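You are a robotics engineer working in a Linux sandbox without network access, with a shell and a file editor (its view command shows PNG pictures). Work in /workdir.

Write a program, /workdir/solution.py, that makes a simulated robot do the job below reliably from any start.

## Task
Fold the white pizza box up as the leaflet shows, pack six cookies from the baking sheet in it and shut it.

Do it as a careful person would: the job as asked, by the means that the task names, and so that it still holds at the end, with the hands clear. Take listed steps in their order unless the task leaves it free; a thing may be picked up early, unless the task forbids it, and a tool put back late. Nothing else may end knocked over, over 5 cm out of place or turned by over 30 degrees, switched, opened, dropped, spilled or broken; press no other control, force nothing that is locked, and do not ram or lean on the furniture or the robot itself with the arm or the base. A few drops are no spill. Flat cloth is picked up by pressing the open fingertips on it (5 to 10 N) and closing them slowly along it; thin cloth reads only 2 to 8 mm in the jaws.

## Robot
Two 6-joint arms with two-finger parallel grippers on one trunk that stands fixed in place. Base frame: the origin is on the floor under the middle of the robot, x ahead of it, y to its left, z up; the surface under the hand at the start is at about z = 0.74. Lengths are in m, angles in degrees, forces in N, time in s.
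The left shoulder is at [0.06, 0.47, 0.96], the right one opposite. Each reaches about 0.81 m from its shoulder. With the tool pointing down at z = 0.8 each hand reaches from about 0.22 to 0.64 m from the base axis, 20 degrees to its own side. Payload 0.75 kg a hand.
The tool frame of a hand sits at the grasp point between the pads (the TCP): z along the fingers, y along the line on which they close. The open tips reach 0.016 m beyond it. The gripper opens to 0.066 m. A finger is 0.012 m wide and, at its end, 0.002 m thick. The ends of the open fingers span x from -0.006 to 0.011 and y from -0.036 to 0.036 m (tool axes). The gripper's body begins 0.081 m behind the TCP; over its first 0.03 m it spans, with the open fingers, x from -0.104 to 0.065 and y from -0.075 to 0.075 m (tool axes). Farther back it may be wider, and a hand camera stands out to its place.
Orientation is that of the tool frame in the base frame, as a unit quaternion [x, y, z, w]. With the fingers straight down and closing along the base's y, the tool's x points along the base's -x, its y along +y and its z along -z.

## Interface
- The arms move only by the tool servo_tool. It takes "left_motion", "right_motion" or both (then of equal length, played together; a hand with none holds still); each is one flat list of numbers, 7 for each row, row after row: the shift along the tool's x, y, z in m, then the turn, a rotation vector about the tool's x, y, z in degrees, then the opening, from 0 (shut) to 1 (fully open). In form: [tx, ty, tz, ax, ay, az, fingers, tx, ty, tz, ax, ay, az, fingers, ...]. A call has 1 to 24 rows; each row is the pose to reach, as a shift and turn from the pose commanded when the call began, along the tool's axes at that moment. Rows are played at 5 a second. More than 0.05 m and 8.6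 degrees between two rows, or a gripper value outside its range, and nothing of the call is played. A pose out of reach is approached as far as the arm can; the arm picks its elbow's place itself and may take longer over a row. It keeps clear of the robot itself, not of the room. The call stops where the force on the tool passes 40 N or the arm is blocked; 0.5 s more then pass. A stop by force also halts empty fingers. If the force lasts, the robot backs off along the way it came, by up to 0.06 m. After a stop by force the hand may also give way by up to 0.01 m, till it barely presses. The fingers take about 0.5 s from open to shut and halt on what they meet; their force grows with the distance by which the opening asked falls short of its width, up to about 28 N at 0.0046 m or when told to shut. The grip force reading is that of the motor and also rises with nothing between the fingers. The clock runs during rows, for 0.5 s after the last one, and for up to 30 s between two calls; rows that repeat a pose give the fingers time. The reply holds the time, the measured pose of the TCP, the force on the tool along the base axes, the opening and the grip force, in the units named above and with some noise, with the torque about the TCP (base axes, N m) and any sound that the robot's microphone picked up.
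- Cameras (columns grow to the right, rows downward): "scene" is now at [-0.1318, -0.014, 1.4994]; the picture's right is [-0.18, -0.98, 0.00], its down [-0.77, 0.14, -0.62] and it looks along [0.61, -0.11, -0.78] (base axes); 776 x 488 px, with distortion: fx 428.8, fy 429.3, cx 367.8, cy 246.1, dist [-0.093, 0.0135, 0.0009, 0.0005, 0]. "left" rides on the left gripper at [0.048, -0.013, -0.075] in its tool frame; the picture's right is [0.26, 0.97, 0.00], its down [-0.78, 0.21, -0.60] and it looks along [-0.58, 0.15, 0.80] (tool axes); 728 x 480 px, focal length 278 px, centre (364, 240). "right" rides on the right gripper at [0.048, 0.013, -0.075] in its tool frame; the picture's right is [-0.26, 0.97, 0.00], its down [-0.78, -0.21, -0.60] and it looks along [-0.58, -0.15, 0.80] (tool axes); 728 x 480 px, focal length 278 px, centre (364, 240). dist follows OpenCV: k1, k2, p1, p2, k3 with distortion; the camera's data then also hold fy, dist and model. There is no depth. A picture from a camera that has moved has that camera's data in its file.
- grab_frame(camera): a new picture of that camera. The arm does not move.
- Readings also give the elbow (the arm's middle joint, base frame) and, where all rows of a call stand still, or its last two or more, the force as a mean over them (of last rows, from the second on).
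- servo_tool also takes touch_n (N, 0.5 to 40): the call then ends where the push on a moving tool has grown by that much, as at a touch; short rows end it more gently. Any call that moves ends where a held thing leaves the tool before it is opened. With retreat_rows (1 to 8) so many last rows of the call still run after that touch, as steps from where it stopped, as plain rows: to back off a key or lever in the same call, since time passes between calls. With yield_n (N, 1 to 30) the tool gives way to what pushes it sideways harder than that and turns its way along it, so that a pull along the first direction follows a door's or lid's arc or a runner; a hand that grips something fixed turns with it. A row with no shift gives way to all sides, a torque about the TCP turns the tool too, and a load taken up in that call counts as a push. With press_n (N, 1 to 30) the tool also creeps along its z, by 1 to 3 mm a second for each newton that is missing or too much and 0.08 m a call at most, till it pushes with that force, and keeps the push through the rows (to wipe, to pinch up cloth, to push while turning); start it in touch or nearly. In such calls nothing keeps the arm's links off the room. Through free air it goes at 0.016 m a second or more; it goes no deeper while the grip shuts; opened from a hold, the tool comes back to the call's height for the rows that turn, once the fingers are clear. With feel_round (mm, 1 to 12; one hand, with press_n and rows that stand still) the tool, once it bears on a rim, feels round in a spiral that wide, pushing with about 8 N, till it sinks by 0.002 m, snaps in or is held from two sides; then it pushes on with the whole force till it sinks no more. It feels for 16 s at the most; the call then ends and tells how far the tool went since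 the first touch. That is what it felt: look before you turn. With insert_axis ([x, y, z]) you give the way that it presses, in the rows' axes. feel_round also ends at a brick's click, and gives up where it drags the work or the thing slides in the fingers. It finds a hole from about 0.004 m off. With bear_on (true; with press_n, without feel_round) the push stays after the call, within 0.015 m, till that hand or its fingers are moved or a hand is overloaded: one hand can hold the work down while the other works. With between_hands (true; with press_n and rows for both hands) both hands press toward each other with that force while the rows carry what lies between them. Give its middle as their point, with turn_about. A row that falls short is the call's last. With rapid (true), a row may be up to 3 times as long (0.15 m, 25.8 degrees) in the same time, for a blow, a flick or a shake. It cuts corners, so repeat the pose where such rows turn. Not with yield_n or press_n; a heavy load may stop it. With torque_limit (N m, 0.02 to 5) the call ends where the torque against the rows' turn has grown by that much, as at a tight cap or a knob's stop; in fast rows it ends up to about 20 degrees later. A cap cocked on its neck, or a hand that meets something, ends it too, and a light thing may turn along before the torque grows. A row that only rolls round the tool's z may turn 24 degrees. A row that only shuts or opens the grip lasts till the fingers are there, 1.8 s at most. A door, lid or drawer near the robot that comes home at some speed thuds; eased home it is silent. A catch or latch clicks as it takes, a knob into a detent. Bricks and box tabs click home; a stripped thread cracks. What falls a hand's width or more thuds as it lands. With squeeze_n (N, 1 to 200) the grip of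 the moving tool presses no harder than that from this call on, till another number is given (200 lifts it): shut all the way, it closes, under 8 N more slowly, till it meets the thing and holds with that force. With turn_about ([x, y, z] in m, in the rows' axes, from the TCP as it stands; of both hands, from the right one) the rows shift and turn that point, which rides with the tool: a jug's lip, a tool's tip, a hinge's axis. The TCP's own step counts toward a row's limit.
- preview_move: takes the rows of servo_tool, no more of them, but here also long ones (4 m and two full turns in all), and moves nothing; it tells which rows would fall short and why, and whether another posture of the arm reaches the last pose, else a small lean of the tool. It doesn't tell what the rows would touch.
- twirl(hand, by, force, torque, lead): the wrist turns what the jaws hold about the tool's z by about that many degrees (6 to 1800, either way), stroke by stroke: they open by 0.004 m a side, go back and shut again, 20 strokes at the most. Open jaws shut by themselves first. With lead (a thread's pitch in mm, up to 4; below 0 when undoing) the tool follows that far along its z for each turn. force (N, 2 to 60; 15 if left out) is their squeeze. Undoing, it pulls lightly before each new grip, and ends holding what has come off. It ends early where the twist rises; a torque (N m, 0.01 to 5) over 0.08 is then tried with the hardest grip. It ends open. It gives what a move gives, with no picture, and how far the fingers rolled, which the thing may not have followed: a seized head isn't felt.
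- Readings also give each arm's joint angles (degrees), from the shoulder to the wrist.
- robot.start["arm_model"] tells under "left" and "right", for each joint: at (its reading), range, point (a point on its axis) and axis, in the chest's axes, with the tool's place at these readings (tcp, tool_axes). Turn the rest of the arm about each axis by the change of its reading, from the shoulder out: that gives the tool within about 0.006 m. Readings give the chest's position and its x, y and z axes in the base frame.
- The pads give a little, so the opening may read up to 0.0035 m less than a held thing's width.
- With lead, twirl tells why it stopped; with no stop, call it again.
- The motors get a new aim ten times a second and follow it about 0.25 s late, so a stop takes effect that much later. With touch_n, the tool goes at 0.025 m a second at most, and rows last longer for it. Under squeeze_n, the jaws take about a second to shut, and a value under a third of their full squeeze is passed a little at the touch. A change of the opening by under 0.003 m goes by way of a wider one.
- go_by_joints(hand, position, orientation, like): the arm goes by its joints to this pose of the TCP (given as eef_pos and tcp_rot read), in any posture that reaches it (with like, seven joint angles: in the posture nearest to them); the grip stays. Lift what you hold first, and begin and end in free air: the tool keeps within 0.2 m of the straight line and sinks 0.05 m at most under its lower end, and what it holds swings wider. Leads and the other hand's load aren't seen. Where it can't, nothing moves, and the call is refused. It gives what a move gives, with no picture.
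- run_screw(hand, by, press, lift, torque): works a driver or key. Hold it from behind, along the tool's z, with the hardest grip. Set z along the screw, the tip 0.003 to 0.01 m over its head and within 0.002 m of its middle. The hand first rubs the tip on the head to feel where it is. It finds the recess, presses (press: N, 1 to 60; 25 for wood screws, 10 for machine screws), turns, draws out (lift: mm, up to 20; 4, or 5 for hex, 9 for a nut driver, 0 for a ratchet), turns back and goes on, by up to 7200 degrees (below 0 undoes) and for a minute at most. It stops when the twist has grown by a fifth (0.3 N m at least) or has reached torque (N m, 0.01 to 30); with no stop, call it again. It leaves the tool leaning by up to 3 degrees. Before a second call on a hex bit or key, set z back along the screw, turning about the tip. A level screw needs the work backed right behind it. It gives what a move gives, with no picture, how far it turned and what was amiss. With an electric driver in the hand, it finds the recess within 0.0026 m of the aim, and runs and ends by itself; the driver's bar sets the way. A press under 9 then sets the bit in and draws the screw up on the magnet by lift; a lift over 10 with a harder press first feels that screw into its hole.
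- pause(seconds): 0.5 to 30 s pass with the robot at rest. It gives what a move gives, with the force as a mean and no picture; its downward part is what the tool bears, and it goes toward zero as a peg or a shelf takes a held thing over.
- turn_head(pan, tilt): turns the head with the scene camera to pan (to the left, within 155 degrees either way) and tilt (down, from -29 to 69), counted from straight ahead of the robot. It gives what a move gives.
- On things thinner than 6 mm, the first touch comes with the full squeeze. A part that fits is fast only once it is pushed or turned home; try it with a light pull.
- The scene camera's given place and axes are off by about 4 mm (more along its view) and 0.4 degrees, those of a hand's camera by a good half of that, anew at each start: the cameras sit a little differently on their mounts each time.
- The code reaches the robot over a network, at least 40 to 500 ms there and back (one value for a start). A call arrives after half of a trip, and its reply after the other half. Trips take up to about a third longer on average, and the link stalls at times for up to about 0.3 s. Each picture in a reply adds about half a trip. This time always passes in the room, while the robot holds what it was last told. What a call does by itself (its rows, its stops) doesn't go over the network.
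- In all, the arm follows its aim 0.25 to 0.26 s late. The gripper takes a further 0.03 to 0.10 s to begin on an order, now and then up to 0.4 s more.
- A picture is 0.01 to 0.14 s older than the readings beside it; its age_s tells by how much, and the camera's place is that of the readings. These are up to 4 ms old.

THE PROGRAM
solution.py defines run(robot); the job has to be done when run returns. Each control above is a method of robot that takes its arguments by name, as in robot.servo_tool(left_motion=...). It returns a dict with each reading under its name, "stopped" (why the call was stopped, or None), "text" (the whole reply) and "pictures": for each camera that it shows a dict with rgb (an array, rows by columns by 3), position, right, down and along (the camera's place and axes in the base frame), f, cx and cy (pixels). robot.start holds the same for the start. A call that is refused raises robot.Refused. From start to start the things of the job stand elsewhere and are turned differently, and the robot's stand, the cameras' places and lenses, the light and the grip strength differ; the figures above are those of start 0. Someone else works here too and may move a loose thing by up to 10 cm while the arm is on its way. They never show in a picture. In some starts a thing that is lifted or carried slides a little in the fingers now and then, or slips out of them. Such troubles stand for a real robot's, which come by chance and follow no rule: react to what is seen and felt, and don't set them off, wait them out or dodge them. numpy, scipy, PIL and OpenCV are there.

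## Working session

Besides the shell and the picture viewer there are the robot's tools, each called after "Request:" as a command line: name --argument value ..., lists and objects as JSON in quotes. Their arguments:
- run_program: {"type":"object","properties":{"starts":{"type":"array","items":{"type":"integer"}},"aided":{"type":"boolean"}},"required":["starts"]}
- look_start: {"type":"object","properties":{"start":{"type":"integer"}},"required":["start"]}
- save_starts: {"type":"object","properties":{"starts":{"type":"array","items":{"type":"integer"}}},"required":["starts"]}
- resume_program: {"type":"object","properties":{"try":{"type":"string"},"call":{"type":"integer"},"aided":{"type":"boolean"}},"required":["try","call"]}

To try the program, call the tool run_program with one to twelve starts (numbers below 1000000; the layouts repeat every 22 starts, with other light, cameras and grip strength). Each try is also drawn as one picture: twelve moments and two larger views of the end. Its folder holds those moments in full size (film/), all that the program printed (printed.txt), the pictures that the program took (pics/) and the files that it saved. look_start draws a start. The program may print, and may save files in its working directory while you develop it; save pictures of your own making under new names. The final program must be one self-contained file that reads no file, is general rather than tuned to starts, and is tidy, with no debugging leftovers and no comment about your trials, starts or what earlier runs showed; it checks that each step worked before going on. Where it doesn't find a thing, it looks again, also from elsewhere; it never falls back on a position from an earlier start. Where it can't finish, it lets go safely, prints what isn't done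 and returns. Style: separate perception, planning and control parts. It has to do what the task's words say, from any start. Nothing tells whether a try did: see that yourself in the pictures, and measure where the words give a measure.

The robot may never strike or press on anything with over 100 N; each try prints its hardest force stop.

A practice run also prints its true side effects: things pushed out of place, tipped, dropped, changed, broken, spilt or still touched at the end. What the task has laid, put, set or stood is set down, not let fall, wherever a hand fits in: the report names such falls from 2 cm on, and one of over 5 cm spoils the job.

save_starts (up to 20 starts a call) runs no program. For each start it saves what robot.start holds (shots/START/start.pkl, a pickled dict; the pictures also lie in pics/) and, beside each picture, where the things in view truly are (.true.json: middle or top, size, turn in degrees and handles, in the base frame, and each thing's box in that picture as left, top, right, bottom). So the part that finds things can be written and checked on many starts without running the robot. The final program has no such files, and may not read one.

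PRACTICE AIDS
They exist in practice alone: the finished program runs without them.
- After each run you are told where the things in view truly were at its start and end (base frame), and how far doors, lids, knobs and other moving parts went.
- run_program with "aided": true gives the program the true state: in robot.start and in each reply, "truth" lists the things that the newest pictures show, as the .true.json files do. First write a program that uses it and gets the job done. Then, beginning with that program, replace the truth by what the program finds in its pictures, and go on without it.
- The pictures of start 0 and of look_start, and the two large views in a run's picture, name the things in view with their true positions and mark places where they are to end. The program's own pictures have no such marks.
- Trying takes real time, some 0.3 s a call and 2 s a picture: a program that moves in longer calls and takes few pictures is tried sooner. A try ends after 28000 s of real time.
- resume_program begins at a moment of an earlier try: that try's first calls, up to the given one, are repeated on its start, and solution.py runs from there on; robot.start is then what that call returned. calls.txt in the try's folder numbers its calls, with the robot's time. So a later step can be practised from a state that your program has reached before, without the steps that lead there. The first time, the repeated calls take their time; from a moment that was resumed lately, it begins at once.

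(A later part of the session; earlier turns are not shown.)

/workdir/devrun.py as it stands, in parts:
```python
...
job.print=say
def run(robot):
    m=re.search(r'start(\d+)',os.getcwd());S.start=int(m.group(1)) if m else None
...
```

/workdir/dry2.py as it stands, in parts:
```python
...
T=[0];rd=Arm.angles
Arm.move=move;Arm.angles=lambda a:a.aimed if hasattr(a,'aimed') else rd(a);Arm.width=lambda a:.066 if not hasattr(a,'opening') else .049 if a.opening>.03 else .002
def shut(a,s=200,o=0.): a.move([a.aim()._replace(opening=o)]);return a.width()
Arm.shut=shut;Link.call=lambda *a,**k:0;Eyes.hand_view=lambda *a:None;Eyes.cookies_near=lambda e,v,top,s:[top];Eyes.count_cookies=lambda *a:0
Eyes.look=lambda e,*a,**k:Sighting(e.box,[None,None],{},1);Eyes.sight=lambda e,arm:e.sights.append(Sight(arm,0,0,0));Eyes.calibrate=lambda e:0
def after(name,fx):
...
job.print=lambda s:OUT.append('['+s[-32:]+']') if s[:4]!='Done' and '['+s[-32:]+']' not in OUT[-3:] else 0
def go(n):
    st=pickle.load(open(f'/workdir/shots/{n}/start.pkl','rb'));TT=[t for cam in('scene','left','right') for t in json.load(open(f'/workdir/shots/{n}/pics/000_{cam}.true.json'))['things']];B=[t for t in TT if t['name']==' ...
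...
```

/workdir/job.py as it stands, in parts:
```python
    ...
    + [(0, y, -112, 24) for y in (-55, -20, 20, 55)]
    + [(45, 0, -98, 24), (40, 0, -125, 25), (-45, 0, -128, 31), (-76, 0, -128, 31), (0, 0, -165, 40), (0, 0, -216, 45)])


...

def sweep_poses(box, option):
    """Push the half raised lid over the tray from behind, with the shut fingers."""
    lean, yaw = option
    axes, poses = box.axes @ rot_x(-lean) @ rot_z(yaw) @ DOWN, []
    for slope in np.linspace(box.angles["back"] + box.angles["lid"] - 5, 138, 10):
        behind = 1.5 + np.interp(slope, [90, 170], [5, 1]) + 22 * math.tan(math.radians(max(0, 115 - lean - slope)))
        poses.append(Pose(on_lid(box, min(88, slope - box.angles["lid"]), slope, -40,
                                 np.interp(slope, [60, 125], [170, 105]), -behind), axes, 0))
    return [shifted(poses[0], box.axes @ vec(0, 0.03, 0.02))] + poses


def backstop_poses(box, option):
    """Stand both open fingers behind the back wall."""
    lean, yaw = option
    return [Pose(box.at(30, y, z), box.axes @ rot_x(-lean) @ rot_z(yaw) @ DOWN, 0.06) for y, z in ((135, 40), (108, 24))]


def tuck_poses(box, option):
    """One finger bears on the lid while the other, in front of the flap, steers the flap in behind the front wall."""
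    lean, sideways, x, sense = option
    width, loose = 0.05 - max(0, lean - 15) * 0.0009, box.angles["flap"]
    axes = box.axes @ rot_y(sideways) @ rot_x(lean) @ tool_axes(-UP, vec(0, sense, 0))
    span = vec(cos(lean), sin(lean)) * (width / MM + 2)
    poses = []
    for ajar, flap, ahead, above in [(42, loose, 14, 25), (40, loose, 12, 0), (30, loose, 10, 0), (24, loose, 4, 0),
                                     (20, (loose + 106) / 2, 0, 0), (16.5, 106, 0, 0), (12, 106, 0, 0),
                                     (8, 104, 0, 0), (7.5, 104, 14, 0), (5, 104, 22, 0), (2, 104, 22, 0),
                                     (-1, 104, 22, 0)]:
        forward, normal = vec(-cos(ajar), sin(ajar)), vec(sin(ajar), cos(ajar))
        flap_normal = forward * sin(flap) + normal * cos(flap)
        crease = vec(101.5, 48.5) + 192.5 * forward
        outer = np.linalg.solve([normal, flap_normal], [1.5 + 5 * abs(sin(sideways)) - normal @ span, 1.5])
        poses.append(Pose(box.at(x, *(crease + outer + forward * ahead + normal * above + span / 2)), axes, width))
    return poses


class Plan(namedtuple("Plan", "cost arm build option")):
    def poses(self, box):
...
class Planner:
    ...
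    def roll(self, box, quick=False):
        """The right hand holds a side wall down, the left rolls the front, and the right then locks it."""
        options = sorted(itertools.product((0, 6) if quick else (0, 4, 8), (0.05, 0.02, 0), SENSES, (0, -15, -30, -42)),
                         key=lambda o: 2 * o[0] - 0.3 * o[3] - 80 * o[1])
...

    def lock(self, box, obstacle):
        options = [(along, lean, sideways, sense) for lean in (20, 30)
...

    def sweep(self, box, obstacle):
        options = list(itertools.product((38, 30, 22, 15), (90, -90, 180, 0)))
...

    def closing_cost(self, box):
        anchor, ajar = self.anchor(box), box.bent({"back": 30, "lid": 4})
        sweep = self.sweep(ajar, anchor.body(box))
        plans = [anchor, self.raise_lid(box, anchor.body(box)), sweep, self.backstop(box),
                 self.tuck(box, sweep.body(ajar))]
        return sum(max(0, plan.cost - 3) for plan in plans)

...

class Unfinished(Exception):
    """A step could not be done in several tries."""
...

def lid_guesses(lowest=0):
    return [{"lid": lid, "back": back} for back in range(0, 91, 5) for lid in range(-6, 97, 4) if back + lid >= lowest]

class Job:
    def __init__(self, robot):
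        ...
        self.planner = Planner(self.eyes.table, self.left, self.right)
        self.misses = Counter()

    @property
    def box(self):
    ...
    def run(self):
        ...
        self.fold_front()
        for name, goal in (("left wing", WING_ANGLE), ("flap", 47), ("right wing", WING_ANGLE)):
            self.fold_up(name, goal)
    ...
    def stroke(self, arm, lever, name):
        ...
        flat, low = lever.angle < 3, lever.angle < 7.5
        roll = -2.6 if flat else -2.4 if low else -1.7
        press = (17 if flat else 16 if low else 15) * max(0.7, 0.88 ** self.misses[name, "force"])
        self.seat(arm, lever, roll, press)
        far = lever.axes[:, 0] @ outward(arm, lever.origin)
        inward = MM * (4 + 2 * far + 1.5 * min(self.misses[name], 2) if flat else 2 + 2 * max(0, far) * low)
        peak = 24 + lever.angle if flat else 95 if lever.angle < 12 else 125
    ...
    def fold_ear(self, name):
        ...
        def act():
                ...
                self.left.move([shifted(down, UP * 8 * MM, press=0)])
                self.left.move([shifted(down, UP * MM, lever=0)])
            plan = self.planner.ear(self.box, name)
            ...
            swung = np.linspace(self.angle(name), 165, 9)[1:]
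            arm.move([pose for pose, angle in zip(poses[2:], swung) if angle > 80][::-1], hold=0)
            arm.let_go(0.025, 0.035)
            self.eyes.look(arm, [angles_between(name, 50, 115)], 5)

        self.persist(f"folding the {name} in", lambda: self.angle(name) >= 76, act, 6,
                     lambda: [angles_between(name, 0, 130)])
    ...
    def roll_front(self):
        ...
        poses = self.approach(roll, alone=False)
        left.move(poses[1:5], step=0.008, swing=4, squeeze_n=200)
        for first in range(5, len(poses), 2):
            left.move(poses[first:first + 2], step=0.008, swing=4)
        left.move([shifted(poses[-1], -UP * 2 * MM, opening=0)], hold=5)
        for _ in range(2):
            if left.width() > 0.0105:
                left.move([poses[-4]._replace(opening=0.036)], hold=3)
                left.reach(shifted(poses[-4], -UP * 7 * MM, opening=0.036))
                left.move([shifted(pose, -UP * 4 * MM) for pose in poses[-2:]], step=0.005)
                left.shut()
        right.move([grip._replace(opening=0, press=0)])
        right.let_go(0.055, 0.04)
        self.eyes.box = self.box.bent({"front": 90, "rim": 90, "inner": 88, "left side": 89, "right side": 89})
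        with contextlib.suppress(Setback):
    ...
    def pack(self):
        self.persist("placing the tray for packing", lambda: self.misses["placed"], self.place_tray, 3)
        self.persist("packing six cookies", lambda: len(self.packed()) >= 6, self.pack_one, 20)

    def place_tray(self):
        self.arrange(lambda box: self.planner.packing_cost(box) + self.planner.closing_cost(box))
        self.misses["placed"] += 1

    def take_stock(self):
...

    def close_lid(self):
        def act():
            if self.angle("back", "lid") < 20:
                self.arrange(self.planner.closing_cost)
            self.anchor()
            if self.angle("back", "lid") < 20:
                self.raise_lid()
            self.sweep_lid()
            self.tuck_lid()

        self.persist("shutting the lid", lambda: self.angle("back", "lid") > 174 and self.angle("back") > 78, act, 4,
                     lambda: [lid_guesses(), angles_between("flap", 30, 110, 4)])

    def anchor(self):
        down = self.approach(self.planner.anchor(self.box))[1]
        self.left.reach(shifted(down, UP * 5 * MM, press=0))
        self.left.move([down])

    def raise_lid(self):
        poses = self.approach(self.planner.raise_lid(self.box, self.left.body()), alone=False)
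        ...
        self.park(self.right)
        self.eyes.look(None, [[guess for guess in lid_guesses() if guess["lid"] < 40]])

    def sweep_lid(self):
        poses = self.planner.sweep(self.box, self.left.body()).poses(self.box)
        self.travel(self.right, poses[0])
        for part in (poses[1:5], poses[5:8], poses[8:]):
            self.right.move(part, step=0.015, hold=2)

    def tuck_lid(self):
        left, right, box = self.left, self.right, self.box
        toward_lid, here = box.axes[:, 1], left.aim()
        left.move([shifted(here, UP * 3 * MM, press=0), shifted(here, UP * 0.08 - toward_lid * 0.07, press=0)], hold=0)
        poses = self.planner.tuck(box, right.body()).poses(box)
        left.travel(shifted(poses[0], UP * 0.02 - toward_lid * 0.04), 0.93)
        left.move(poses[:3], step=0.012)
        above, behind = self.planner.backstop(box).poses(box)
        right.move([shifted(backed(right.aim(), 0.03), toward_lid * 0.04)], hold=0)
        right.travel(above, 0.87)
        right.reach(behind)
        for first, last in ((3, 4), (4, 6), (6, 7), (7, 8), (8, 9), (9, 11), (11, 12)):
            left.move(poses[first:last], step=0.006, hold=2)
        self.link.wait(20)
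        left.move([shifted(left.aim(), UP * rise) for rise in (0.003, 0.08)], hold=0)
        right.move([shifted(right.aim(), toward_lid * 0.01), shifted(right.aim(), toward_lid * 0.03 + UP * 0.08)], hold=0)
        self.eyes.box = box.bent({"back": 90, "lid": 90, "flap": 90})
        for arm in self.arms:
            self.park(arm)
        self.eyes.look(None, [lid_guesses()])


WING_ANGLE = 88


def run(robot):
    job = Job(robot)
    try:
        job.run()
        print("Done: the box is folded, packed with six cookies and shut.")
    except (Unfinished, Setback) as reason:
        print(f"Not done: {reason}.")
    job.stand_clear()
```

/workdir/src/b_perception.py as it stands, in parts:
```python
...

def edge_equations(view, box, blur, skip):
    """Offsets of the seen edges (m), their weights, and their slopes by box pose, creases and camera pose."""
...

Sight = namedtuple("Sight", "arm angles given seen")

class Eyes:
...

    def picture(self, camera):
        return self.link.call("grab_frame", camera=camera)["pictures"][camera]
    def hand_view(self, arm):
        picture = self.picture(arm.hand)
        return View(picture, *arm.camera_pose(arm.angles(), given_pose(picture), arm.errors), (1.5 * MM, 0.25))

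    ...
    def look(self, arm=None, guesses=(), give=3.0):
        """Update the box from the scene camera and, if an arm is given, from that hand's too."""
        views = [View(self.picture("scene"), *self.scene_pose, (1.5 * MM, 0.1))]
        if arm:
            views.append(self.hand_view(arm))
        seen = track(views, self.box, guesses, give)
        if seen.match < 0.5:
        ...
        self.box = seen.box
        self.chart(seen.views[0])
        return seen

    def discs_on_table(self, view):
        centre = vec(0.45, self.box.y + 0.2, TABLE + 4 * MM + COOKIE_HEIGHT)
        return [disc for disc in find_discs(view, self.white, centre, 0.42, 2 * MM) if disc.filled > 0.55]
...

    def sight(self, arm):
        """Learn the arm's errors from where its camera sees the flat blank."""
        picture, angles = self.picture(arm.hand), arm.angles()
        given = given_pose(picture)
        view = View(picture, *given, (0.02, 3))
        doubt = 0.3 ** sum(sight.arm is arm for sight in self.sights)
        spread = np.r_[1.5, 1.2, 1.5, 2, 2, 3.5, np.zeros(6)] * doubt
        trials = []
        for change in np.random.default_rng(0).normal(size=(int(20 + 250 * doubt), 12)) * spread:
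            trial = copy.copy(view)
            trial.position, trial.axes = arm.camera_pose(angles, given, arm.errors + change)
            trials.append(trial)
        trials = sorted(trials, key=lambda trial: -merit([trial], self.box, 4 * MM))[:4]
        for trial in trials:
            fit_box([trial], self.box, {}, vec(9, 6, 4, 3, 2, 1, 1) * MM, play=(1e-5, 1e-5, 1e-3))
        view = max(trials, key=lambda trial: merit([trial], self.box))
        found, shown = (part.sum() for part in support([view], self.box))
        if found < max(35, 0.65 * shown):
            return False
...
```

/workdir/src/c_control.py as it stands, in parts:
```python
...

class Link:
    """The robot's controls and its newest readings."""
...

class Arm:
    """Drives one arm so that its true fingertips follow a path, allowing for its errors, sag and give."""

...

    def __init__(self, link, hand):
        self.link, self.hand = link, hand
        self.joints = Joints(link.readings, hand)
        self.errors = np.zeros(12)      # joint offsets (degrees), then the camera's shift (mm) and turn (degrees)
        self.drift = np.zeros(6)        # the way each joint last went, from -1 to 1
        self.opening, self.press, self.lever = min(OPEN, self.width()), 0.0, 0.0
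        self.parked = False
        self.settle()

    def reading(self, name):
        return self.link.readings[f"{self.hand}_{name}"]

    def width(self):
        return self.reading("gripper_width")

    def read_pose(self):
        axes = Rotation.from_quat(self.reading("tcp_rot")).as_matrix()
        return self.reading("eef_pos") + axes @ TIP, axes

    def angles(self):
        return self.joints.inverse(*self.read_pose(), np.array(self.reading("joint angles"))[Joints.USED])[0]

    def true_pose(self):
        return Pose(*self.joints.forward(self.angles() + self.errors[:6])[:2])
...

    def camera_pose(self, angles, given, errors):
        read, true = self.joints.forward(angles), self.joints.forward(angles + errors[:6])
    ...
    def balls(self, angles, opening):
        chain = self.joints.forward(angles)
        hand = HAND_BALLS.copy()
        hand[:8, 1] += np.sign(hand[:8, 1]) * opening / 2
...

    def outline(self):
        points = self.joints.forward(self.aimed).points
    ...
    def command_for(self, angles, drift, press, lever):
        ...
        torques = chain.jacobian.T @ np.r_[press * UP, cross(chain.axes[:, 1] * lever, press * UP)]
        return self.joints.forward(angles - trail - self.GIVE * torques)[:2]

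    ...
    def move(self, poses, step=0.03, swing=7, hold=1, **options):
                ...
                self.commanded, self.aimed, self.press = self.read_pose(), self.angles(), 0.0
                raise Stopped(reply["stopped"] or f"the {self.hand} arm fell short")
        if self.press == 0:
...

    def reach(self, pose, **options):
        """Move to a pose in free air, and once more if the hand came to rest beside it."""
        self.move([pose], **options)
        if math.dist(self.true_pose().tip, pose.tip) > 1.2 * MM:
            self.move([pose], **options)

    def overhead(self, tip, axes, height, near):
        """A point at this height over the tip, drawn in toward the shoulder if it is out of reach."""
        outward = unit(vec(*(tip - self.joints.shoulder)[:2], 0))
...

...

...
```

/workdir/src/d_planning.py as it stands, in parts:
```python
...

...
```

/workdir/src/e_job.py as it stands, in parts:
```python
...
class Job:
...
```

```bash
cd /workdir; grep -h "STOP\|SHORT" runs/058*/log.txt | sed -E 's/^ *[0-9]+ //; s/[0-9]+/N/g' | sort | uniq -c | sort -rn | head; awk '/## folding the front wall/{f=1} f' runs/058_start4/log.txt | head -48 | cut -c1-140; python3 - <<'E'
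import pickle
s=pickle.load(open('/workdir/shots/0/start.pkl','rb'));print([k for k in s]);p=s['pictures']['left'];print({k:v for k,v in p.items() if k!='rgb'});print(s['left_eef_pos'],s['left_tcp_rot'],s['left_joint angles'])
E
```

```text
      9 SHORT left hand out of reach, approached as far as the arm can: row N (row N: the arm would meet the robot's body; short by N.N m and N.N degrees)
      6 STOP stopped in row N (left hand): the force on the tool passed its limit at N N (the readings are from after the stop); the commanded pose is now the mea
      4 STOP stopped in row N (right hand): the force on the tool changed by as much as was asked; the commanded pose now lies on the row's line, as far along as t
      4 STOP stopped in row N (left hand): the force on the tool changed by as much as was asked; the commanded pose now lies on the row's line, as far along as th
      3 STOP stopped in row N (left hand): the held thing left the tool; the commanded pose is now the measured one
      1 SHORT right hand out of reach, approached as far as the arm can: row N (row N: joint N at its end (N is at the shoulder); short by N.N m and N.N degrees
 549 ## folding the front wall and locking it
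 549  > scoop_front
 549  plan wall r (rs,0.06,1,3,0) c1
 554  look#283r m0.78 (382,-85,177)[-6 2 0]
 559   shut r 1.8
 576  look#296l m0.62 (389,-89,176)[-2 -1 -0] fw=46/43 rfe=85/90 rbe=79/88
 576  > roll_front
 576  plan wall r (rs,0.055,1,-3,25) c2
 583  look#300r m0.72 (384,-86,176)[-7 2 -0] rbe=83/88 lbe=78/85 BAD
 589   shut r 1.9
 590  look#305 m0.79 (392,-85,176)[-5 3 -0]
 590  plan roll l (0,0.05,1,0) c1
 595  look#308l m0.64 (396,-89,176)[-1 -1 -0]
 618   shut l 16.7
 626   shut l 8.2
 629  look#331r m0.75 (390,-87,176)[-6 0 0] wt=92/70 iw=91/110
 629  plan lock r (-0.07,30,15,1) c15
 633  look#334r m0.75 (402,-78,178)[-5 2 -0] wt=91/70 iw=90/110
 633 !! folding the front wall and locking it: the box has been moved
 651  look#343 m0.71 (394,-80,177)[-6 2 0] fw=53 wt=51 iw=60
 651  > roll_front
 651  plan wall r (rs,0.055,1,-3,25) c2
 656  look#346r m0.70 (394,-81,177)[-6 1 0]
 662   shut r 2.1
 663  look#351 m0.71 (394,-80,177)[-6 2 0]
 663  plan roll l (0,0.05,1,0) c1
 667  look#354l m0.66 (397,-83,177)[-3 -1 0] rbe=82/88
 678 STOP stopped in row 3 (left hand): the force on the tool passed its limit at 51 N (the readings are from after the stop); the commanded
 678 !! folding the front wall and locking it: stopped in row 3 (left hand): the force on the tool passed its limit at 51 N (the readings ar
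 693  look#368 m0.74 (399,-79,176)[-6 2 0] fw=45 wt=50 iw=58
 693  > roll_front
 693  plan wall r (rs,0.055,1,-3,25) c2
 698  look#371r m0.71 (399,-79,176)[-6 2 0] iw=59/65
 704   shut r 2.0
 705  look#376 m0.75 (398,-79,176)[-7 2 -0] iw=57/65
 705  plan roll l (0,0.05,1,0) c1
 709  look#379l m0.69 (401,-81,176)[-4 -0 -0] wt=47/42 iw=57/65 rbe=83/88 lfe=87/94
 720 STOP stopped in row 4 (left hand): the force on the tool passed its limit at 42 N (the readings are from after the stop); the commanded
 720 !! folding the front wall and locking it: stopped in row 4 (left hand): the force on the tool passed its limit at 42 N (the readings ar
 736  look#393 m0.73 (404,-76,175)[-5 2 -0] fw=39 wt=48 iw=58
 736  plan both_ends r (rs,0,1,0,0) c1
 742  look#396r m0.74 (404,-75,175)[-5 3 -0] wt=48/39 iw=59/65
 746   shut r 2.0
 749  look#402r m0.72 (382,-91,180)[-6 3 0] wt=47/38 iw=60/65
 749  > roll_front
 749  plan wall r (rs,0.055,1,-3,25) c2
 753  look#405r m0.70 (382,-93,180)[-6 1 0]
 758   shut r 1.9
['stopped', 'text', 'clock', 'left_eef_pos', 'left_tcp_rot', 'left_force', 'left_moment', 'left_gripper_width', 'left_grip_force', 'left_joint angles', 'left_elbow', 'right_eef_pos', 'right_tcp_rot', 'right_force', 'right_moment', 'right_gripper_width', 'right_grip_force', 'right_joint angles', 'right_elbow', 'chest position', 'chest axes', 'head pan, tilt', 'pictures', 'arm_model']
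{'position': array([0.2677, 0.1463, 1.1347]), 'right': array([-0.2526,  0.9675,  0.0144]), 'down': array([0.7823, 0.1955, 0.5915]), 'along': array([ 0.5695,  0.1606, -0.8062]), 'f': 278.4, 'cx': 364.0, 'cy': 240.0, 'age_s': 0.049}
[0.3153, 0.1604, 1.0588] [0.002, 1.0, 0.006, -0.004] [50.5, 8.8, 0.0, 79.0, 0.0, 93.1, 50.3]
```

```bash
cd /workdir; cp -r src /tmp/src_058; python3 - <<'E'
import re
def sub(f,a,b,n=1):
    s=open(f).read();assert s.count(a)>=1,(f,a);assert n==0 or s.count(a)==n,(f,a,s.count(a));open(f,'w').write(s.replace(a,b))
def between(f,a,b,new):
    s=open(f).read();i=s.index(a);j=s.index(b,i) if b else len(s);open(f,'w').write(s[:i]+new+s[j:])
open('ed.py','w').write('''def sub(f,a,b,n=1):
    f='/workdir/src/'+F[f];s=open(f).read();assert s.count(a)>=1,(f,a);assert n==0 or s.count(a)==n,(f,a,s.count(a));open(f,'w').write(s.replace(a,b))
def between(f,a,b,new):
    f='/workdir/src/'+F[f];s=open(f).read();assert s.count(a)==1,(a,s.count(a));i=s.index(a);j=s.index(b,i) if b else len(s);open(f,'w').write(s[:i]+new+s[j:])
F=dict(a='a_geometry.py',b='b_perception.py',c='c_control.py',d='d_planning.py',e='e_job.py')
''')
E
python3 - <<'E'
import sys;sys.path.insert(0,'/workdir')
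from ed import *
# ---- control
sub('c','''class Link:''','''class Slipped(Stopped):
    """What the fingers held has left them."""


class Link:''')
between('c','''    def __init__(self, link, hand):''','''    def reading(self, name):''','''    def __init__(self, link, hand):
        self.link, self.hand = link, hand
        self.believed = Joints(link.readings, hand)     # the arm as the robot reads it
        self.joints = copy.copy(self.believed)          # the arm in the scene camera's frame
        self.errors = np.zeros(14)      # joint offsets, the camera's shift (mm) and turn, the shoulder's shift (mm)
        self.drift = np.zeros(6)        # the way each joint last went, from -1 to 1
        self.opening, self.press, self.lever = min(OPEN, self.width()), 0.0, 0.0
        self.parked = False
        (tip, axes), camera = self.read_pose(), given_pose(link.readings["pictures"][hand])
        self.mount = (camera[0] - tip) @ axes, axes.T @ camera[1]
        self.settle()

    def correct(self, errors):
        self.errors = errors
        self.joints.shoulder = self.believed.shoulder + vec(*errors[12:], 0) * MM

''')
between('c','''    def angles(self):''','''    def true_pose(self):''','''    def angles(self, picture=None):
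        """The joint angles by the newest readings, or by the given place of the camera in a picture."""
        tip, axes = self.read_pose()
        if picture:
            position, axes = given_pose(picture)
            axes = axes @ self.mount[1].T
            tip = position - axes @ self.mount[0]
        return self.believed.inverse(tip, axes, np.array(self.reading("joint angles"))[Joints.USED])[0]

''')
between('c','''    def camera_pose(self, angles, given, errors):''','''    def outline(self):''','''    def camera_pose(self, angles, errors):
        tip, axes = self.believed.forward(angles + errors[:6])[:2]
        return (tip + axes @ (self.mount[0] + errors[6:9] * MM) + vec(*errors[12:], 0) * MM,
                axes @ self.mount[1] @ turn(errors[9:12]))

    def body(self, angles=None, opening=None):
        """Hand and forearm as balls, both where they truly are and where the robot believes them to be."""
        angles = self.aimed + self.errors[:6] if angles is None else angles
        opening = self.opening if opening is None else opening
        return np.array([balls(self.joints.forward(angles), opening),
                         balls(self.believed.forward(angles - self.errors[:6]), opening)])

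''')
sub('c','''class Arm:
''','''def balls(chain, opening):
    hand = HAND_BALLS.copy()
    hand[:8, 1] += np.sign(hand[:8, 1]) * opening / 2
    hand[:, :3] = chain.tip + hand[:, :3] @ chain.axes.T
    return np.r_[hand, np.c_[np.linspace(chain.points[3], chain.points[2], 6), np.full(6, 0.042)]]


class Arm:
''')
sub('c','''        chain = self.joints.forward(angles)
        lines, load =''','''        chain = self.believed.forward(angles)
        lines, load =''')
sub('c','return self.joints.forward(angles - trail - self.GIVE * torques)[:2]','return self.believed.forward(angles - trail - self.GIVE * torques)[:2]')
sub('c','''                raise Stopped(reply["stopped"] or f"the {self.hand} arm fell short")''','''                reason = reply["stopped"] or f"the {self.hand} arm fell short"
                raise (Slipped if "left the tool" in reason else Stopped)(reason)''')
sub('c','''    def reach(self, pose, **options):
        """Move to a pose in free air, and once more if the hand came to rest beside it."""
        self.move([pose], **options)
        if math.dist(self.true_pose().tip, pose.tip) > 1.2 * MM:
            self.move([pose], **options)
''','''    def reach(self, pose, **options):
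        """Move to a pose, and once more if the hand came to rest beside it."""
        self.move([pose], **options)
        if math.dist(self.true_pose().tip, pose.tip) > 1.2 * MM:
            self.move([pose], **options)

    def push(self, poses, **options):
        """Move through poses in which the card may slide out from between the fingers."""
        for _ in range(3):
            with contextlib.suppress(Slipped):
                return self.move(poses, **options)
            poses = poses[-1:]
''')
sub('c','''    def let_go(self, opening, distance):
        here = self.aim()._replace(opening=opening)
''','''    def let_go(self, opening, distance):
        here = self.aim()._replace(opening=min(OPEN, max(opening, self.width() + 0.012)))
''')
# ---- perception
between('b','Sight = namedtuple(','''    def picture(self, camera):''','''class Calibration:
    """Learns an arm's errors from where its camera is seen to be, and from its fingertips' height at a touch."""

    SPREADS = np.r_[np.repeat([4, 4, 1.5, 0.2], 3), 6, 6]

    def __init__(self, arm):
        self.arm = arm
        self.sights, self.taps = [], []

    def sight(self, angles, view):
        tip = -self.arm.mount[0] @ self.arm.mount[1]

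        def misfit(errors):
            position, axes = self.arm.camera_pose(angles, errors)
            return np.r_[(view.position - position + (view.axes - axes) @ tip) / MM, 3 * turn_of(view.axes @ axes.T)]

        self.add(self.sights, misfit)

    def tap(self, height):
        angles, forward = self.arm.angles(), self.arm.believed.forward
        self.add(self.taps, lambda errors: 3 * (forward(angles + errors[:6]).tip[2:] - height) / MM)

    def add(self, equations, misfit):
        """Keep a measurement as linear equations, and solve them all; the newest sights count the most."""
        equations.append(None)
        for _ in range(3):
            errors = self.arm.errors
            offset = misfit(errors)
            slopes = np.array([misfit(errors + step) - offset for step in 0.01 * np.eye(14)]).T / 0.01
            equations[-1] = slopes, slopes @ errors - offset
            weights = [0.4 + 0.6 * 0.9 ** age + 3 * 0.3 ** age for age in range(len(self.sights))[::-1]]
            normal, pull = np.diag(self.SPREADS ** -2.0), np.zeros(14)
            for weight, (slopes, target) in zip(weights + [1] * len(self.taps), self.sights + self.taps):
                if slopes is not equations[-1][0]:
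                    weight /= 1 + np.mean((slopes @ errors - target) ** 2) / 4
                normal += weight * slopes.T @ slopes
                pull += weight * slopes.T @ target
            self.arm.correct(np.linalg.solve(normal, pull))


class Eyes:
    """Takes the pictures, and keeps what is known of the box, the cookies, the table and the arms' errors."""

    def __init__(self, link, arms):
        self.link, self.arms = link, arms
        self.table = TableMap()
        self.calibrations = {arm: Calibration(arm) for arm in arms}
        self.box = self.scene_pose = self.white = None
        self.cookies, self.strangers = [], []

''')
sub('b','''        return View(picture, *arm.camera_pose(arm.angles(), given_pose(picture), arm.errors), (1.5 * MM, 0.25))''',
'''        angles = arm.angles(picture)
        return View(picture, *arm.camera_pose(angles, arm.errors), (2 * MM, 0.3)), angles''')
sub('b','''        views = [View(self.picture("scene"), *self.scene_pose, (1.5 * MM, 0.1))]
        if arm:
            views.append(self.hand_view(arm))
''','''        views = [View(self.picture("scene"), *self.scene_pose, (0.5 * MM, 0.03))]
        if arm:
            view, angles = self.hand_view(arm)
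            views.append(view)
''')
sub('b','''        self.chart(seen.views[0])
        return seen
''','''        self.chart(seen.views[0])
        if arm and bears_out(seen.views[1], seen.box, 25, 0.5):
            self.calibrations[arm].sight(angles, seen.views[1])
        return seen
''')
sub('b','''def edge_equations(''','''def bears_out(view, box, least, share):
    found, shown = (part.sum() for part in support([view], box))
    return found >= max(least, share * shown)


def edge_equations(''')
between('b','''    def sight(self, arm):
''',None,'''    def sight(self, arm):
        """Learn the errors of an arm that may still be far off, from where its camera sees the flat blank."""
        (view, angles), calibration = self.hand_view(arm), self.calibrations[arm]
        view.slack = 0.02, 3
        doubt = 0.3 ** len(calibration.sights)
        spread = np.r_[1.5, 1.2, 1.5, 2, 2, 3.5, np.zeros(8)] * doubt
        trials = []
        for change in np.random.default_rng(0).normal(size=(int(20 + 250 * doubt), 14)) * spread:
            trial = copy.copy(view)
            trial.position, trial.axes = arm.camera_pose(angles, arm.errors + change)
            trials.append(trial)
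        trials = sorted(trials, key=lambda trial: -merit([trial], self.box, 4 * MM))[:4]
        for trial in trials:
            fit_box([trial], self.box, {}, vec(9, 6, 4, 3, 2, 1, 1) * MM, play=(1e-5, 1e-5, 1e-3))
        view = max(trials, key=lambda trial: merit([trial], self.box))
        if bears_out(view, self.box, 35, 0.65):
            calibration.sight(angles, view)
''')
# ---- job
sub('e','''            todo = itertools.cycle(views)
            self.persist(f"calibrating the {arm.hand} arm",
                         lambda: sum(sight.arm is arm for sight in self.eyes.sights) >= len(views) - 1,
                         lambda: self.take_sight(arm, *next(todo)), 12)
            self.persist(f"touching down with the {arm.hand} hand", lambda: any(tap[0] is arm for tap in self.eyes.taps),
                         lambda: self.take_tap(arm, tap_y), 3)
''','''            todo, calibration = itertools.cycle(views), self.eyes.calibrations[arm]
            self.persist(f"calibrating the {arm.hand} arm", lambda: len(calibration.sights) >= len(views) - 1,
                         lambda: self.take_sight(arm, *next(todo)), 12)
            self.persist(f"touching down with the {arm.hand} hand", lambda: calibration.taps,
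                         lambda: self.take_tap(arm, tap_y), 3)
''')
sub('e','self.eyes.tap(arm, down.tip[2])','self.eyes.calibrations[arm].tap(down.tip[2])')
sub('e','self.eyes.hand_view(arm), top','self.eyes.hand_view(arm)[0], top')
between('e','''    def approach(self, plan,''','''    def pinch(''','''    def approach(self, plan, hover=None, alone=True):
        """Go to a plan's first pose, look again from there, and give its poses for the box as it is now."""
        if plan.cost >= 100:
            raise Setback("out of reach")
        if alone:
            self.make_way_for(plan.arm)
        for _ in range(3):
            before = self.box
            self.travel(plan.arm, (hover(before) if hover else plan.poses(before)[0])._replace(press=0))
            self.eyes.look(plan.arm)
            poses = plan.poses(self.box)
            if math.dist(before.middle, self.box.middle) < 0.012 and abs(before.yaw - self.box.yaw) < 4:
                return poses
            if self.planner.strain(plan.arm, poses) > max(plan.cost, 10) + 15:
                break
        raise Setback("the box has been moved")

''')
sub('e','''            self.approach(plan, lambda poses: shifted(hover, UP * 0.008))''','''            self.approach(plan, lambda box: Lever(box, name, plan.option[1:]).pose(0, OPEN, 0.02))''')
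sub('e','''self.approach(plan, lambda poses: shifted(poses[0], UP * 0.012))''','''self.approach(plan, lambda box: shifted(plan.poses(box)[0], UP * 0.012))''')
sub('d','def strain(self, arm, poses, obstacle, bound, among_things):','def strain(self, arm, poses, obstacle=None, bound=math.inf, among_things=False):')
E
grep -n "PLATE" src/*.py; grep -n "short" runs/058_start21/log.txt | cut -c1-200 | head -3; grep -n "plan roll\|plan lock\|plan wall" runs/058_start21/log.txt runs/058_start12/log.txt| head -20
```

```text
src/a_geometry.py:28:PLATE_EDGE, PLATE_TOP = 0.173, 0.84     # the plate that carries the arms overhangs the table
src/b_perception.py:22:        if position[0] < PLATE_EDGE:
src/b_perception.py:24:            arms |= self.on_plane(grid, PLATE_TOP)[..., 0] < PLATE_EDGE + 4 * MM
src/d_planning.py:329:        low = body[..., 2] - body[..., 3] < PLATE_TOP + 0.03
src/d_planning.py:331:                (body[..., 0] - body[..., 3] - PLATE_EDGE + MM)[low].min(initial=1),
110: 531 SHORT left hand out of reach, approached as far as the arm can: row 1 (row 1: the arm would meet the robot's body; short by 0.005 m and 1.0 degrees)
111: 531 !! folding the front wall and locking it: the left arm fell short
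120: 576 SHORT left hand out of reach, approached as far as the arm can: row 2 (row 2: the arm would meet the robot's body; short by 0.007 m and 2.0 degrees)
runs/058_start21/log.txt:95: 454  plan wall r (rs,0.06,1,3,0) c1
runs/058_start21/log.txt:104: 503  plan wall r (rs,0.055,-1,-3,25) c1
runs/058_start21/log.txt:108: 518  plan roll l (8,0.02,-1,-42) c3
runs/058_start21/log.txt:114: 548  plan wall r (rs,0.055,-1,-3,25) c1
runs/058_start21/log.txt:118: 563  plan roll l (8,0.02,-1,-42) c2
runs/058_start21/log.txt:124: 593  plan wall r (rs,0.055,-1,-3,25) c1
runs/058_start21/log.txt:128: 608  plan roll l (4,0.05,-1,-30) c11
runs/058_start21/log.txt:138: 654  plan wall r (rs,0.055,-1,-3,25) c1
runs/058_start21/log.txt:142: 670  plan roll l (8,0.02,-1,-42) c2
runs/058_start21/log.txt:150: 706  plan wall r (rs,0.055,-1,-3,25) c1
runs/058_start21/log.txt:154: 720  plan roll l (8,0.02,-1,-42) c2
runs/058_start21/log.txt:161: 757  plan wall r (rs,0.055,-1,-3,25) c2
runs/058_start21/log.txt:165: 771  plan roll l (8,0.02,-1,-42) c2
runs/058_start21/log.txt:172: 806  plan wall r (rs,0.055,-1,-3,25) c1
runs/058_start21/log.txt:176: 822  plan roll l (8,0.02,-1,-42) c2
runs/058_start21/log.txt:182: 857  plan wall r (rs,0.055,-1,-3,25) c2
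runs/058_start21/log.txt:186: 872  plan roll l (8,0.02,-1,-42) c2
runs/058_start12/log.txt:149: 877  plan wall r (rs,0.06,1,3,0) c1
runs/058_start12/log.txt:154: 909  plan wall r (rs,0.055,1,-3,25) c2
runs/058_start12/log.txt:158: 926  plan roll l (4,0.05,1,-15) c1
```

```bash
cd /workdir; ls ed.py; python3 build.py; python3 -c "import job"; grep -n "class Calibration\|class Slipped\|def push\|def bears_out\|def approach" src/*.py; sed -n 95,112p runs/058_start21/log.txt | cut -c1-160
```

```text
ed.py
src/b_perception.py:185:def bears_out(view, box, least, share):
src/b_perception.py:434:class Calibration:
src/c_control.py:27:class Slipped(Stopped):
src/c_control.py:255:    def push(self, poses, **options):
src/e_job.py:99:    def approach(self, plan, hover=None, alone=True):
 454  plan wall r (rs,0.06,1,3,0) c1
 458  look#243r m0.79 (373,-220,179)[3 2 -0]
 462   shut r 2.1
 479  look#256l m0.77 (377,-216,179)[2 2 0] fw=44/44
 479  plan both_ends r (rs,0,1,0,0) c1
 495  look#260r m0.78 (377,-215,179)[2 3 0]
 500   shut r 2.3
 503  look#267r m0.77 (379,-203,179)[2 3 0]
 503  > roll_front
 503  plan wall r (rs,0.055,-1,-3,25) c1
 512  look#271r m0.76 (379,-204,179)[2 2 0]
 516   shut r 2.1
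 518  look#276 m0.77 (376,-203,179)[1 3 0]
 518  plan roll l (8,0.02,-1,-42) c3
 524  look#279l m0.68 (375,-199,179)[-0 7 0]
 531 SHORT left hand out of reach, approached as far as the arm can: row 1 (row 1: the arm would meet the robot's body; short by 0.005 m and 1.0 degrees)
 531 !! folding the front wall and locking it: the left arm fell short
 548  look#291 m0.75 (379,-207,179)[2 3 -0] fw=49 wt=4 iw=6
```

```bash
cd /workdir; python3 - <<'E'
import sys;sys.path.insert(0,'/workdir')
from ed import *
# planning
sub('d','''        low = body[..., 2] - body[..., 3] < PLATE_TOP + 0.03
''','''        low = body[..., 2] - body[..., 3] < PLATE_TOP + 0.03
        bulk = body[..., 3] + 0.02 * (np.arange(len(true)) == BLOCK_END)
''')
sub('d','(body[..., 0] - body[..., 3] - PLATE_EDGE + MM)[low]','(body[..., 0] - bulk - PLATE_EDGE + MM)[low]')
sub('c','''(-45, 0, -128, 31), (-76, 0, -128, 31), (0, 0, -165, 40), (0, 0, -216, 45)])
''','''(-45, 0, -128, 31), (-76, 0, -128, 31)]
    + [(0, 0, -165, 40), (0, 0, -216, 45)])
BLOCK_END = 15      # the ball at the end of the hand's back block, whose corners stand out of it
''')
between('d','''        options = sorted(itertools.product((0, 6) if quick''','''    def lock(self''','''        def awkward(option):
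            return 0.8 * option[0] - 0.3 * option[3] + 30 * (0.05 - option[1])

        options = sorted(itertools.product((0, 4, 8), (0.05, 0.02), SENSES, (0, -15, -30, -42)), key=awkward)
        holds = [self.choose(self.right, box, wall_poses, [(name, along, sense, -3, lean)])
                 for name in SIDES for along, lean in ((0.055, 25), (0.03, 20)) for sense in SENSES]
        holds = [hold for hold in holds if hold.cost < 15] or [cheapest(holds)]
        best = None
        for rank, hold in enumerate(holds[:2] if quick else holds):
            if best is None or best[0] > 0.7 * rank + 5:
                roll = self.choose(self.left, box, roll_poses, options, hold.body(box), 0.4)
                roll = roll._replace(cost=roll.cost + awkward(roll.option))
                lock = self.lock(box, roll.body(box))
                cost = hold.cost + roll.cost + lock.cost + 0.7 * rank
                best = (cost, hold, roll, lock) if best is None or cost < best[0] else best
        return best[1:]

''')
between('d','''def sweep_poses(''','''class Plan(''','''def sweep_poses(box, option):
    """Push the half raised lid over the tray from behind, with the shut fingers, till it stands ajar."""
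    lean, yaw = option
    axes, poses = box.axes @ rot_x(-lean) @ rot_z(yaw) @ DOWN, []
    for slope in np.r_[np.linspace(box.angles["back"] + box.angles["lid"] - 5, 138, 10), 145, 152, 159]:
        behind = 1.5 + np.interp(slope, [90, 170], [5, 2]) + 22 * math.tan(math.radians(max(0, 115 - lean - slope)))
        poses.append(Pose(on_lid(box, min(88, slope - box.angles["lid"]), slope, -40,
                                 np.interp(slope, [60, 125], [170, 105]), -behind), axes, 0))
    return [shifted(poses[0], box.axes @ vec(0, 0.03, 0.02))] + poses


def backstop_poses(box, option):
    """Stand both open fingers behind the top of the back wall."""
    lean, x, yaw = option
    axes = box.axes @ rot_x(-lean) @ rot_z(yaw) @ DOWN
    return [Pose(box.at(x, y, z), axes, 0.06) for y, z in ((140, 50), (135, 33), (108, 35 + lean / 4))]


def tuck_poses(box, option):
    """One finger bears on the lid while the other, on the flap's face, steers the flap in behind the front wall."""
    lean, sideways, x, sense = option
    axes = rot_y(sideways) @ rot_x(lean) @ tool_axes(-UP, vec(0, sense, 0))
    loose, slant = min(box.angles["flap"], 80), axes[1:, 1] * sense
    span = min(60, 30 * sin(loose) / (slant @ vec(sin(18), cos(18))))
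    poses = []
    for ajar, flap, ahead, above in [(18, loose, 3, 35), (18, loose, 3, 0), (17, (loose + 108) / 2, 0, 0),
                                     (15.5, 108, 0, 0), (12, 108, 0, 0), (9, 106, 0, 0), (8.5, 106, 12, 0),
                                     (7, 106, 22, 0), (3.5, 106, 22, 0), (-1.2, 106, 22, 0)]:
        forward, top = vec(-cos(ajar), sin(ajar)), vec(sin(ajar), cos(ajar))
        face = forward * sin(flap) + top * cos(flap)
        outer = np.linalg.solve([top, face], [1.5 + 5 * abs(sin(sideways)) - span * top @ slant, 1.5])
        middle = vec(101.5, 48.5) + (192.5 + ahead) * forward + outer + above * top + span * slant / 2
        poses.append(Pose(box.at(x, *middle), box.axes @ axes, (span - 2) * MM))
    return poses


''')
between('d','''    def sweep(self, box, obstacle):''','''    def closing_cost(''','''    def sweep(self, box):
        options = list(itertools.product((38, 30, 22, 15), (90, -90, 180, 0)))
        return self.choose(self.right, box, sweep_poses, options)

    def backstop(self, box, obstacle):
        options = list(itertools.product((10, 20, 30), (0, 25), (90, -90)))
        return self.choose(self.right, box, backstop_poses, options, obstacle)

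    def tuck(self, box, obstacle):
        options = [(lean, sideways, x, sense) for lean, sideways in ((12, 0), (16, 0), (16, 12), (20, 12), (20, 24))
                   for x in (25, 50) for sense in SENSES]
        return self.choose(self.left, box, tuck_poses, options, obstacle, 0.3)

''')
sub('d','''        sweep = self.sweep(ajar, anchor.body(box))
        plans = [anchor, self.raise_lid(box, anchor.body(box)), sweep, self.backstop(box),
                 self.tuck(box, sweep.body(ajar))]
''','''        sweep = self.sweep(ajar)
        tuck = self.tuck(box, sweep.body(ajar))
        plans = [anchor, self.raise_lid(box, anchor.body(box)), sweep, tuck, self.backstop(box, tuck.body(box, 3))]
''')
# job
between('e','''def lid_guesses(''','''class Job:''','''def lid_guesses(flap, lowest=0, highest=186):
    """Shapes of the back wall and the lid, whose flap stands square once it is inside the tray."""
    return [{"lid": lid, "back": back, "flap": flap if back + lid < 170 else 90}
            for back in range(0, 91, 5) for lid in range(-6, 97, 4) if lowest <= back + lid <= highest]


''')
sub('e','(("left wing", WING_ANGLE), ("flap", 47), ("right wing", WING_ANGLE))','(("left wing", 88), ("flap", 52), ("right wing", 88))')
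sub('e','''WING_ANGLE = 88


''','')
sub('e','''        roll = -2.6 if flat else -2.4 if low else -1.7
''','''        dip, nudge = FIRST_LIFTS[self.misses[name] % len(FIRST_LIFTS)]
        roll = -dip if flat else -2.4 if low else -1.7
''')
sub('e','4 + 2 * far + 1.5 * min(self.misses[name], 2) if flat','nudge + 2 * far if flat')
sub('e','''class Unfinished(''','''# Ways to start a flat flap, tried in turn: how far the outer finger dips (degrees) and the hand pulls inward (mm).
FIRST_LIFTS = [(2.6, 4), (2.6, 5.5), (1.8, 4), (3.3, 4), (2.6, 0), (1.8, 8), (1.1, 4)]


class Unfinished(''')
sub('e','''                self.left.move([shifted(down, UP * MM, lever=0)])''','''                self.left.move([shifted(down, UP * MM, press=10, lever=0)], step=0.003)''')
sub('e','''if angle > 80][::-1], hold=0)
            arm.let_go(0.025, 0.035)''','''if angle > (80 if pinned else 98)][::-1], hold=0)
            arm.let_go(0.03, 0.035)''')
sub('e','lambda: self.angle(name) >= 76, act, 6,','lambda: self.angle(name) >= (76 if pinned else 70), act, 6,')
between('e','''        left.move(poses[1:5], step=0.008''','''        right.move([grip._replace(opening=0, press=0)])''','''        left.move(poses[1:5], step=0.008, swing=4, squeeze_n=200)
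        for first in range(5, len(poses), 2):
            left.push(poses[first:first + 2], step=0.008, swing=4)
        left.push([shifted(poses[-1], -UP * 2 * MM, opening=0)], hold=5)
        for _ in range(2):
            if left.width() > 0.0105:
                left.move([poses[-4]._replace(opening=0.036)], hold=3)
                left.reach(shifted(poses[-4], -UP * 7 * MM, opening=0.036))
                left.push([shifted(pose, -UP * 4 * MM) for pose in poses[-2:]], step=0.005)
                left.shut()
        if not 0.006 < left.width() < 0.0105:
            raise Setback("the inner wall did not roll in")
''')
between('e','''    def close_lid(self):''','''    def anchor(self):''','''    def close_lid(self):
        flap = self.angle("flap")

        def act():
            if self.angle("back", "lid") < 20:
                self.arrange(self.planner.closing_cost)
            self.anchor()
            if self.angle("back", "lid") < 20:
                self.raise_lid(flap)
            self.sweep_lid()
            self.tuck_lid(flap)

        self.persist("shutting the lid", lambda: self.angle("back", "lid") > 174 and self.angle("back") > 78, act, 4,
                     lambda: [lid_guesses(flap)])

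''')
sub('e','def raise_lid(self):','def raise_lid(self, flap):')
sub('e','''[[guess for guess in lid_guesses() if guess["lid"] < 40]]''','[lid_guesses(flap, 0, 100)]')
between('e','''    def sweep_lid(self):''','''def run(robot):''','''    def sweep_lid(self):
        poses = self.planner.sweep(self.box).poses(self.box)
        self.travel(self.right, poses[0])
        for part in (poses[1:5], poses[5:8], poses[8:11]):
            self.right.move(part, step=0.015, hold=2)
        here = self.left.aim()
        self.left.move([shifted(here, UP * 3 * MM, press=0),
                        shifted(here, UP * 0.07 - self.box.axes[:, 1] * 0.08, press=0)], hold=0)
        self.right.move(poses[11:], step=0.01, hold=2)
        self.eyes.box = self.box.bent({"back": 90, "lid": 68})

    def tuck_lid(self, flap):
        left, right = self.left, self.right
        plan = self.planner.tuck(self.box, right.body())
        left.travel(plan.poses(self.box)[0], TABLE + 0.15)
        self.eyes.look(left, [lid_guesses(flap, 120, 169)])
        if self.angle("back", "lid") < 150:
            raise Setback("the wings did not go inside the tray")
        box = self.box
        poses, toward_lid = plan.poses(box), box.axes[:, 1]
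        left.move(poses[:1])
        left.reach(poses[1], step=0.008)
        above, low, behind = self.planner.backstop(box, plan.body(box, 3)).poses(box)
        right.move([shifted(backed(right.aim(), 0.03), toward_lid * 0.04)], hold=0)
        right.travel(above, TABLE + 0.11, hold=0)
        right.move([low])
        right.reach(behind, step=0.008)
        left.push(poses[2:3], step=0.005)
        for pose in poses[3:4] + poses[3:]:
            left.push([pose], step=0.005, hold=2)
        self.link.wait(20)
        left.move([shifted(left.aim(), UP * rise) for rise in (0.003, 0.08)], hold=0)
        right.move([shifted(right.aim(), toward_lid * back + UP * rise) for back, rise in ((0.01, 0), (0.03, 0.08))])
        self.eyes.box = box.bent({"back": 90, "lid": 90, "flap": 90})
        for arm in self.arms:
            self.park(arm)
        self.eyes.look(None, [lid_guesses(flap)])


''')
sub('e','''        self.persist("placing the tray for packing", lambda: self.misses["placed"], self.place_tray, 3)
''','''        self.persist("placing the tray for packing", lambda: self.tray_placed, self.place_tray, 3)
''')
sub('e','''        self.misses["placed"] += 1
''','''        self.tray_placed = True
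''')
sub('e','''        self.misses = Counter()
''','''        self.misses = Counter()
        self.tray_placed = False
''')
s=open('/workdir/dry2.py').read()
s=s.replace("Eyes.hand_view=lambda *a:None","Eyes.hand_view=lambda *a:[None]").replace("Eyes.sight=lambda e,arm:e.sights.append(Sight(arm,0,0,0));Eyes.calibrate=lambda e:0","Eyes.sight=lambda e,arm:e.calibrations[arm].sights.append(0);Calibration.tap=lambda c,h:c.taps.append(0)")
s=s.replace(".049 if a.opening>.03 else .002",".049 if a.opening>.03 else .008 if inspect.currentframe().f_back.f_code.co_name=='roll_front' else .002")
s=s.replace("def go(n):","""tk=Job.tuck_lid
def tuck(j,f): p=j.planner.tuck(j.box,j.right.body());b=j.planner.backstop(j.box,p.body(j.box,3));OUT.append(f'tuck{p.option}c{p.cost:.0f} bs{b.option}c{b.cost:.0f}'.replace(', ',','));tk(j,f)
Job.tuck_lid=tuck
rf=Job.roll_front
def roll(j): h,r,l=j.planner.roll(j.box);OUT.append(f'roll{r.option}c{h.cost:.0f}/{r.cost:.0f}/{l.cost:.0f}'.replace(', ',','));rf(j)
Job.roll_front=roll
def go(n):""")
open('/workdir/dry2.py','w').write(s)
E
python3 build.py; (python3 dry2.py 21 7 12 > /tmp/d1.txt 2>&1 &) ; python3 dry2.py 10 19 14; sleep 20; cat /tmp/d1.txt
```

```text
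10 113s/940s (413,-247,149) ls rs lbe rbe (415,-247,180) lfe rfe fw (355,-157,180) roll(0,0.05,1,0)c2/1/1 llw (355,-97,180) lf rlw (430,-97,180) pack cl0/15 cr0/0 cl10/15 cr0/0 cr10/0 cl10/25 cl15/30 cl0/15 shut 0 tuck(12,0,25,-1)c1 bs(10,0,-90)c1
19 81s/982s (448,-240,185) rs ls (400,-240,180) lbe rbe lfe rfe fw (400,-135,180) roll(0,0.05,1,0)c2/1/1 llw (400,-90,180) lf rlw (460,-90,180) pack cl5/20 cr0/0 cl10/20 cr0/0 cl20/20 cr0/0 cl15/30 cl5/20 cr0/10 cl5/20 shut 0 tuck(12,0,25,-1)c1 bs(10,0,-90)c1
14 20s/972s (366,-183,149) ls rs lbe rbe (370,-183,180) lfe (355,-198,180) rfe fw (340,-168,180) roll(0,0.05,1,0)c2/1/1 llw (340,-93,180) lf rlw (430,-93,180) pack cl0/15 cr0/0 cl0/15 cr0/0 cl0/15 cr0/0 cl10/25 cl10/25 cl0/15 shut 0 tuck(12,0,25,-1)c1 bs(10,0,-90)c1
21 53s/952s (382,-201,147) ls rs lbe rbe (385,-201,180) lfe (370,-216,180) rfe fw (355,-156,180) roll(0,0.05,1,0)c2/1/1 llw (355,-96,180) lf rlw (430,-96,180) pack cr10/0 cl0/15 cr0/0 cl0/15 cr0/0 cl10/25 cl15/30 cl0/15 shut 0 tuck(12,0,25,-1)c1 bs(10,0,-90)c1
7 100s/660s (468,-193,178) rs ls (400,-223,180) lbe rbe lfe (385,-238,180) rfe fw (385,-148,180) roll(0,0.05,1,0)c2/1/1 llw (385,-148,170) lf rlw (460,-103,180) pack [okies: the left arm cannot reach] [Not done: packing six cookies.]
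12 32s/973s (399,-96,182) rs (430,-96,182) ls (355,-126,180) lbe rbe earR!11 lfe (325,-171,180) rfe (370,-171,180) fw roll(4,0.05,1,0)c2/4/1 llw (370,-96,180) lf rlw (430,-96,180) pack cl0/15 cr0/0 cl0/15 cr0/0 cl0/15 cr0/0 cl10/25 cl15/30 cl0/15 shut 0 tuck(12,0,25,-1)c1 bs(10,0,-90)c1
```

```bash
cd /workdir; cat > t30.py <<'E'
import dry2,traceback
from dry2 import *
pe=Job.persist
pl=Planner.place
def place(p,box,c):
    t=time.time();r=pl(p,box,c)
    if time.time()-t>4: OUT.append(f'<{time.time()-t:.0f}s>')
    return r
Planner.place=place
mc=Job.move_cookie
def m(j,take,top,put,slot):
    try: mc(j,take,top,put,slot)
    except Setback:
        print(take.arm.hand,take.option,take.cost,top,put.option,put.cost,slot,j.eyes.cookies);print(traceback.format_exc()[-900:]);print(' '.join(OUT));raise SystemExit
Job.move_cookie=m
go(sys.argv[1])
E
(python3 t30.py 10 > /tmp/d1.txt 2>&1 &); python3 t30.py 7 2>&1 | cut -c1-600; sleep 15; cat /tmp/d1.txt
```

```text
left (5, 0, 180) 6.05752040988266e-17 [0.52 0.14 0.76] (20, 45, 180) 6.6764368049650145 [ 52.  -36.   19.5] [array([0.36, 0.15, 0.76]), array([0.44, 0.22, 0.76]), array([0.36, 0.23, 0.76]), array([0.52, 0.14, 0.76]), array([0.52, 0.22, 0.76]), array([0.44, 0.14, 0.76])]
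orkdir/dry2.py", line 14, in g
    def g(j,*a): r=f(j,*a);fx(j,*a);return r
                   ~^^^^^^
  File "/workdir/job.py", line 2035, in move_cookie
    self.travel(arm, take.poses(top)[0]._replace(opening=OPEN))
    ~~~~~~~~~~~^^^^^^^^^^^^^^^^^^^^^^^^^^^^^^^^^^^^^^^^^^^^^^^^
  File "/workdir/job.py", line 1682, in travel
    arm.travel(pose, height, hold)
    ~~~~~~~~~~^^^^^^^^^^^^^^^^^^^^
  File "/workdir/job.py", line 1041, in travel
    self.move(way + [pose], step=0.04, swing=8, hold=hold)
    ~~~~~~~~~^^^^^^^^^^^^^^^^^^^^^^^^^^^^^^^^^^^^^^^^^^^^^
  File "/workdir/dry2.py", line 6, in move
    r=a.rows_for(poses,step,swing);x=r[-1];a.parked=False;a.commanded=x[:2];a.opening,a.aimed,a.drift,a.press,a.lever=x[2:];T[0]+=.2*(len(r)+hold)+.9
  File "/workdir/job.py", line 959, in rows_for
    raise Setback(f"the {self.hand} arm cannot reach")
job.Setback: the left arm cannot reach

(468,-193,178) rs ls (400,-223,180) lbe rbe lfe (385,-238,180) rfe fw <35s> (385,-148,180) roll(0,0.05,1,0)c2/1/1 llw (385,-148,170) lf rlw <10s> (460,-103,180) pack
10 60s/940s (413,-247,149) ls rs lbe rbe (415,-247,180) lfe rfe fw <47s> (355,-157,180) roll(0,0.05,1,0)c2/1/1 llw <5s> (355,-97,180) lf rlw <5s> (430,-97,180) pack cl0/15 cr0/0 cl10/15 cr0/0 cr10/0 cl10/25 cl15/30 cl0/15 shut 0 tuck(12,0,25,-1)c1 bs(10,0,-90)c1
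```

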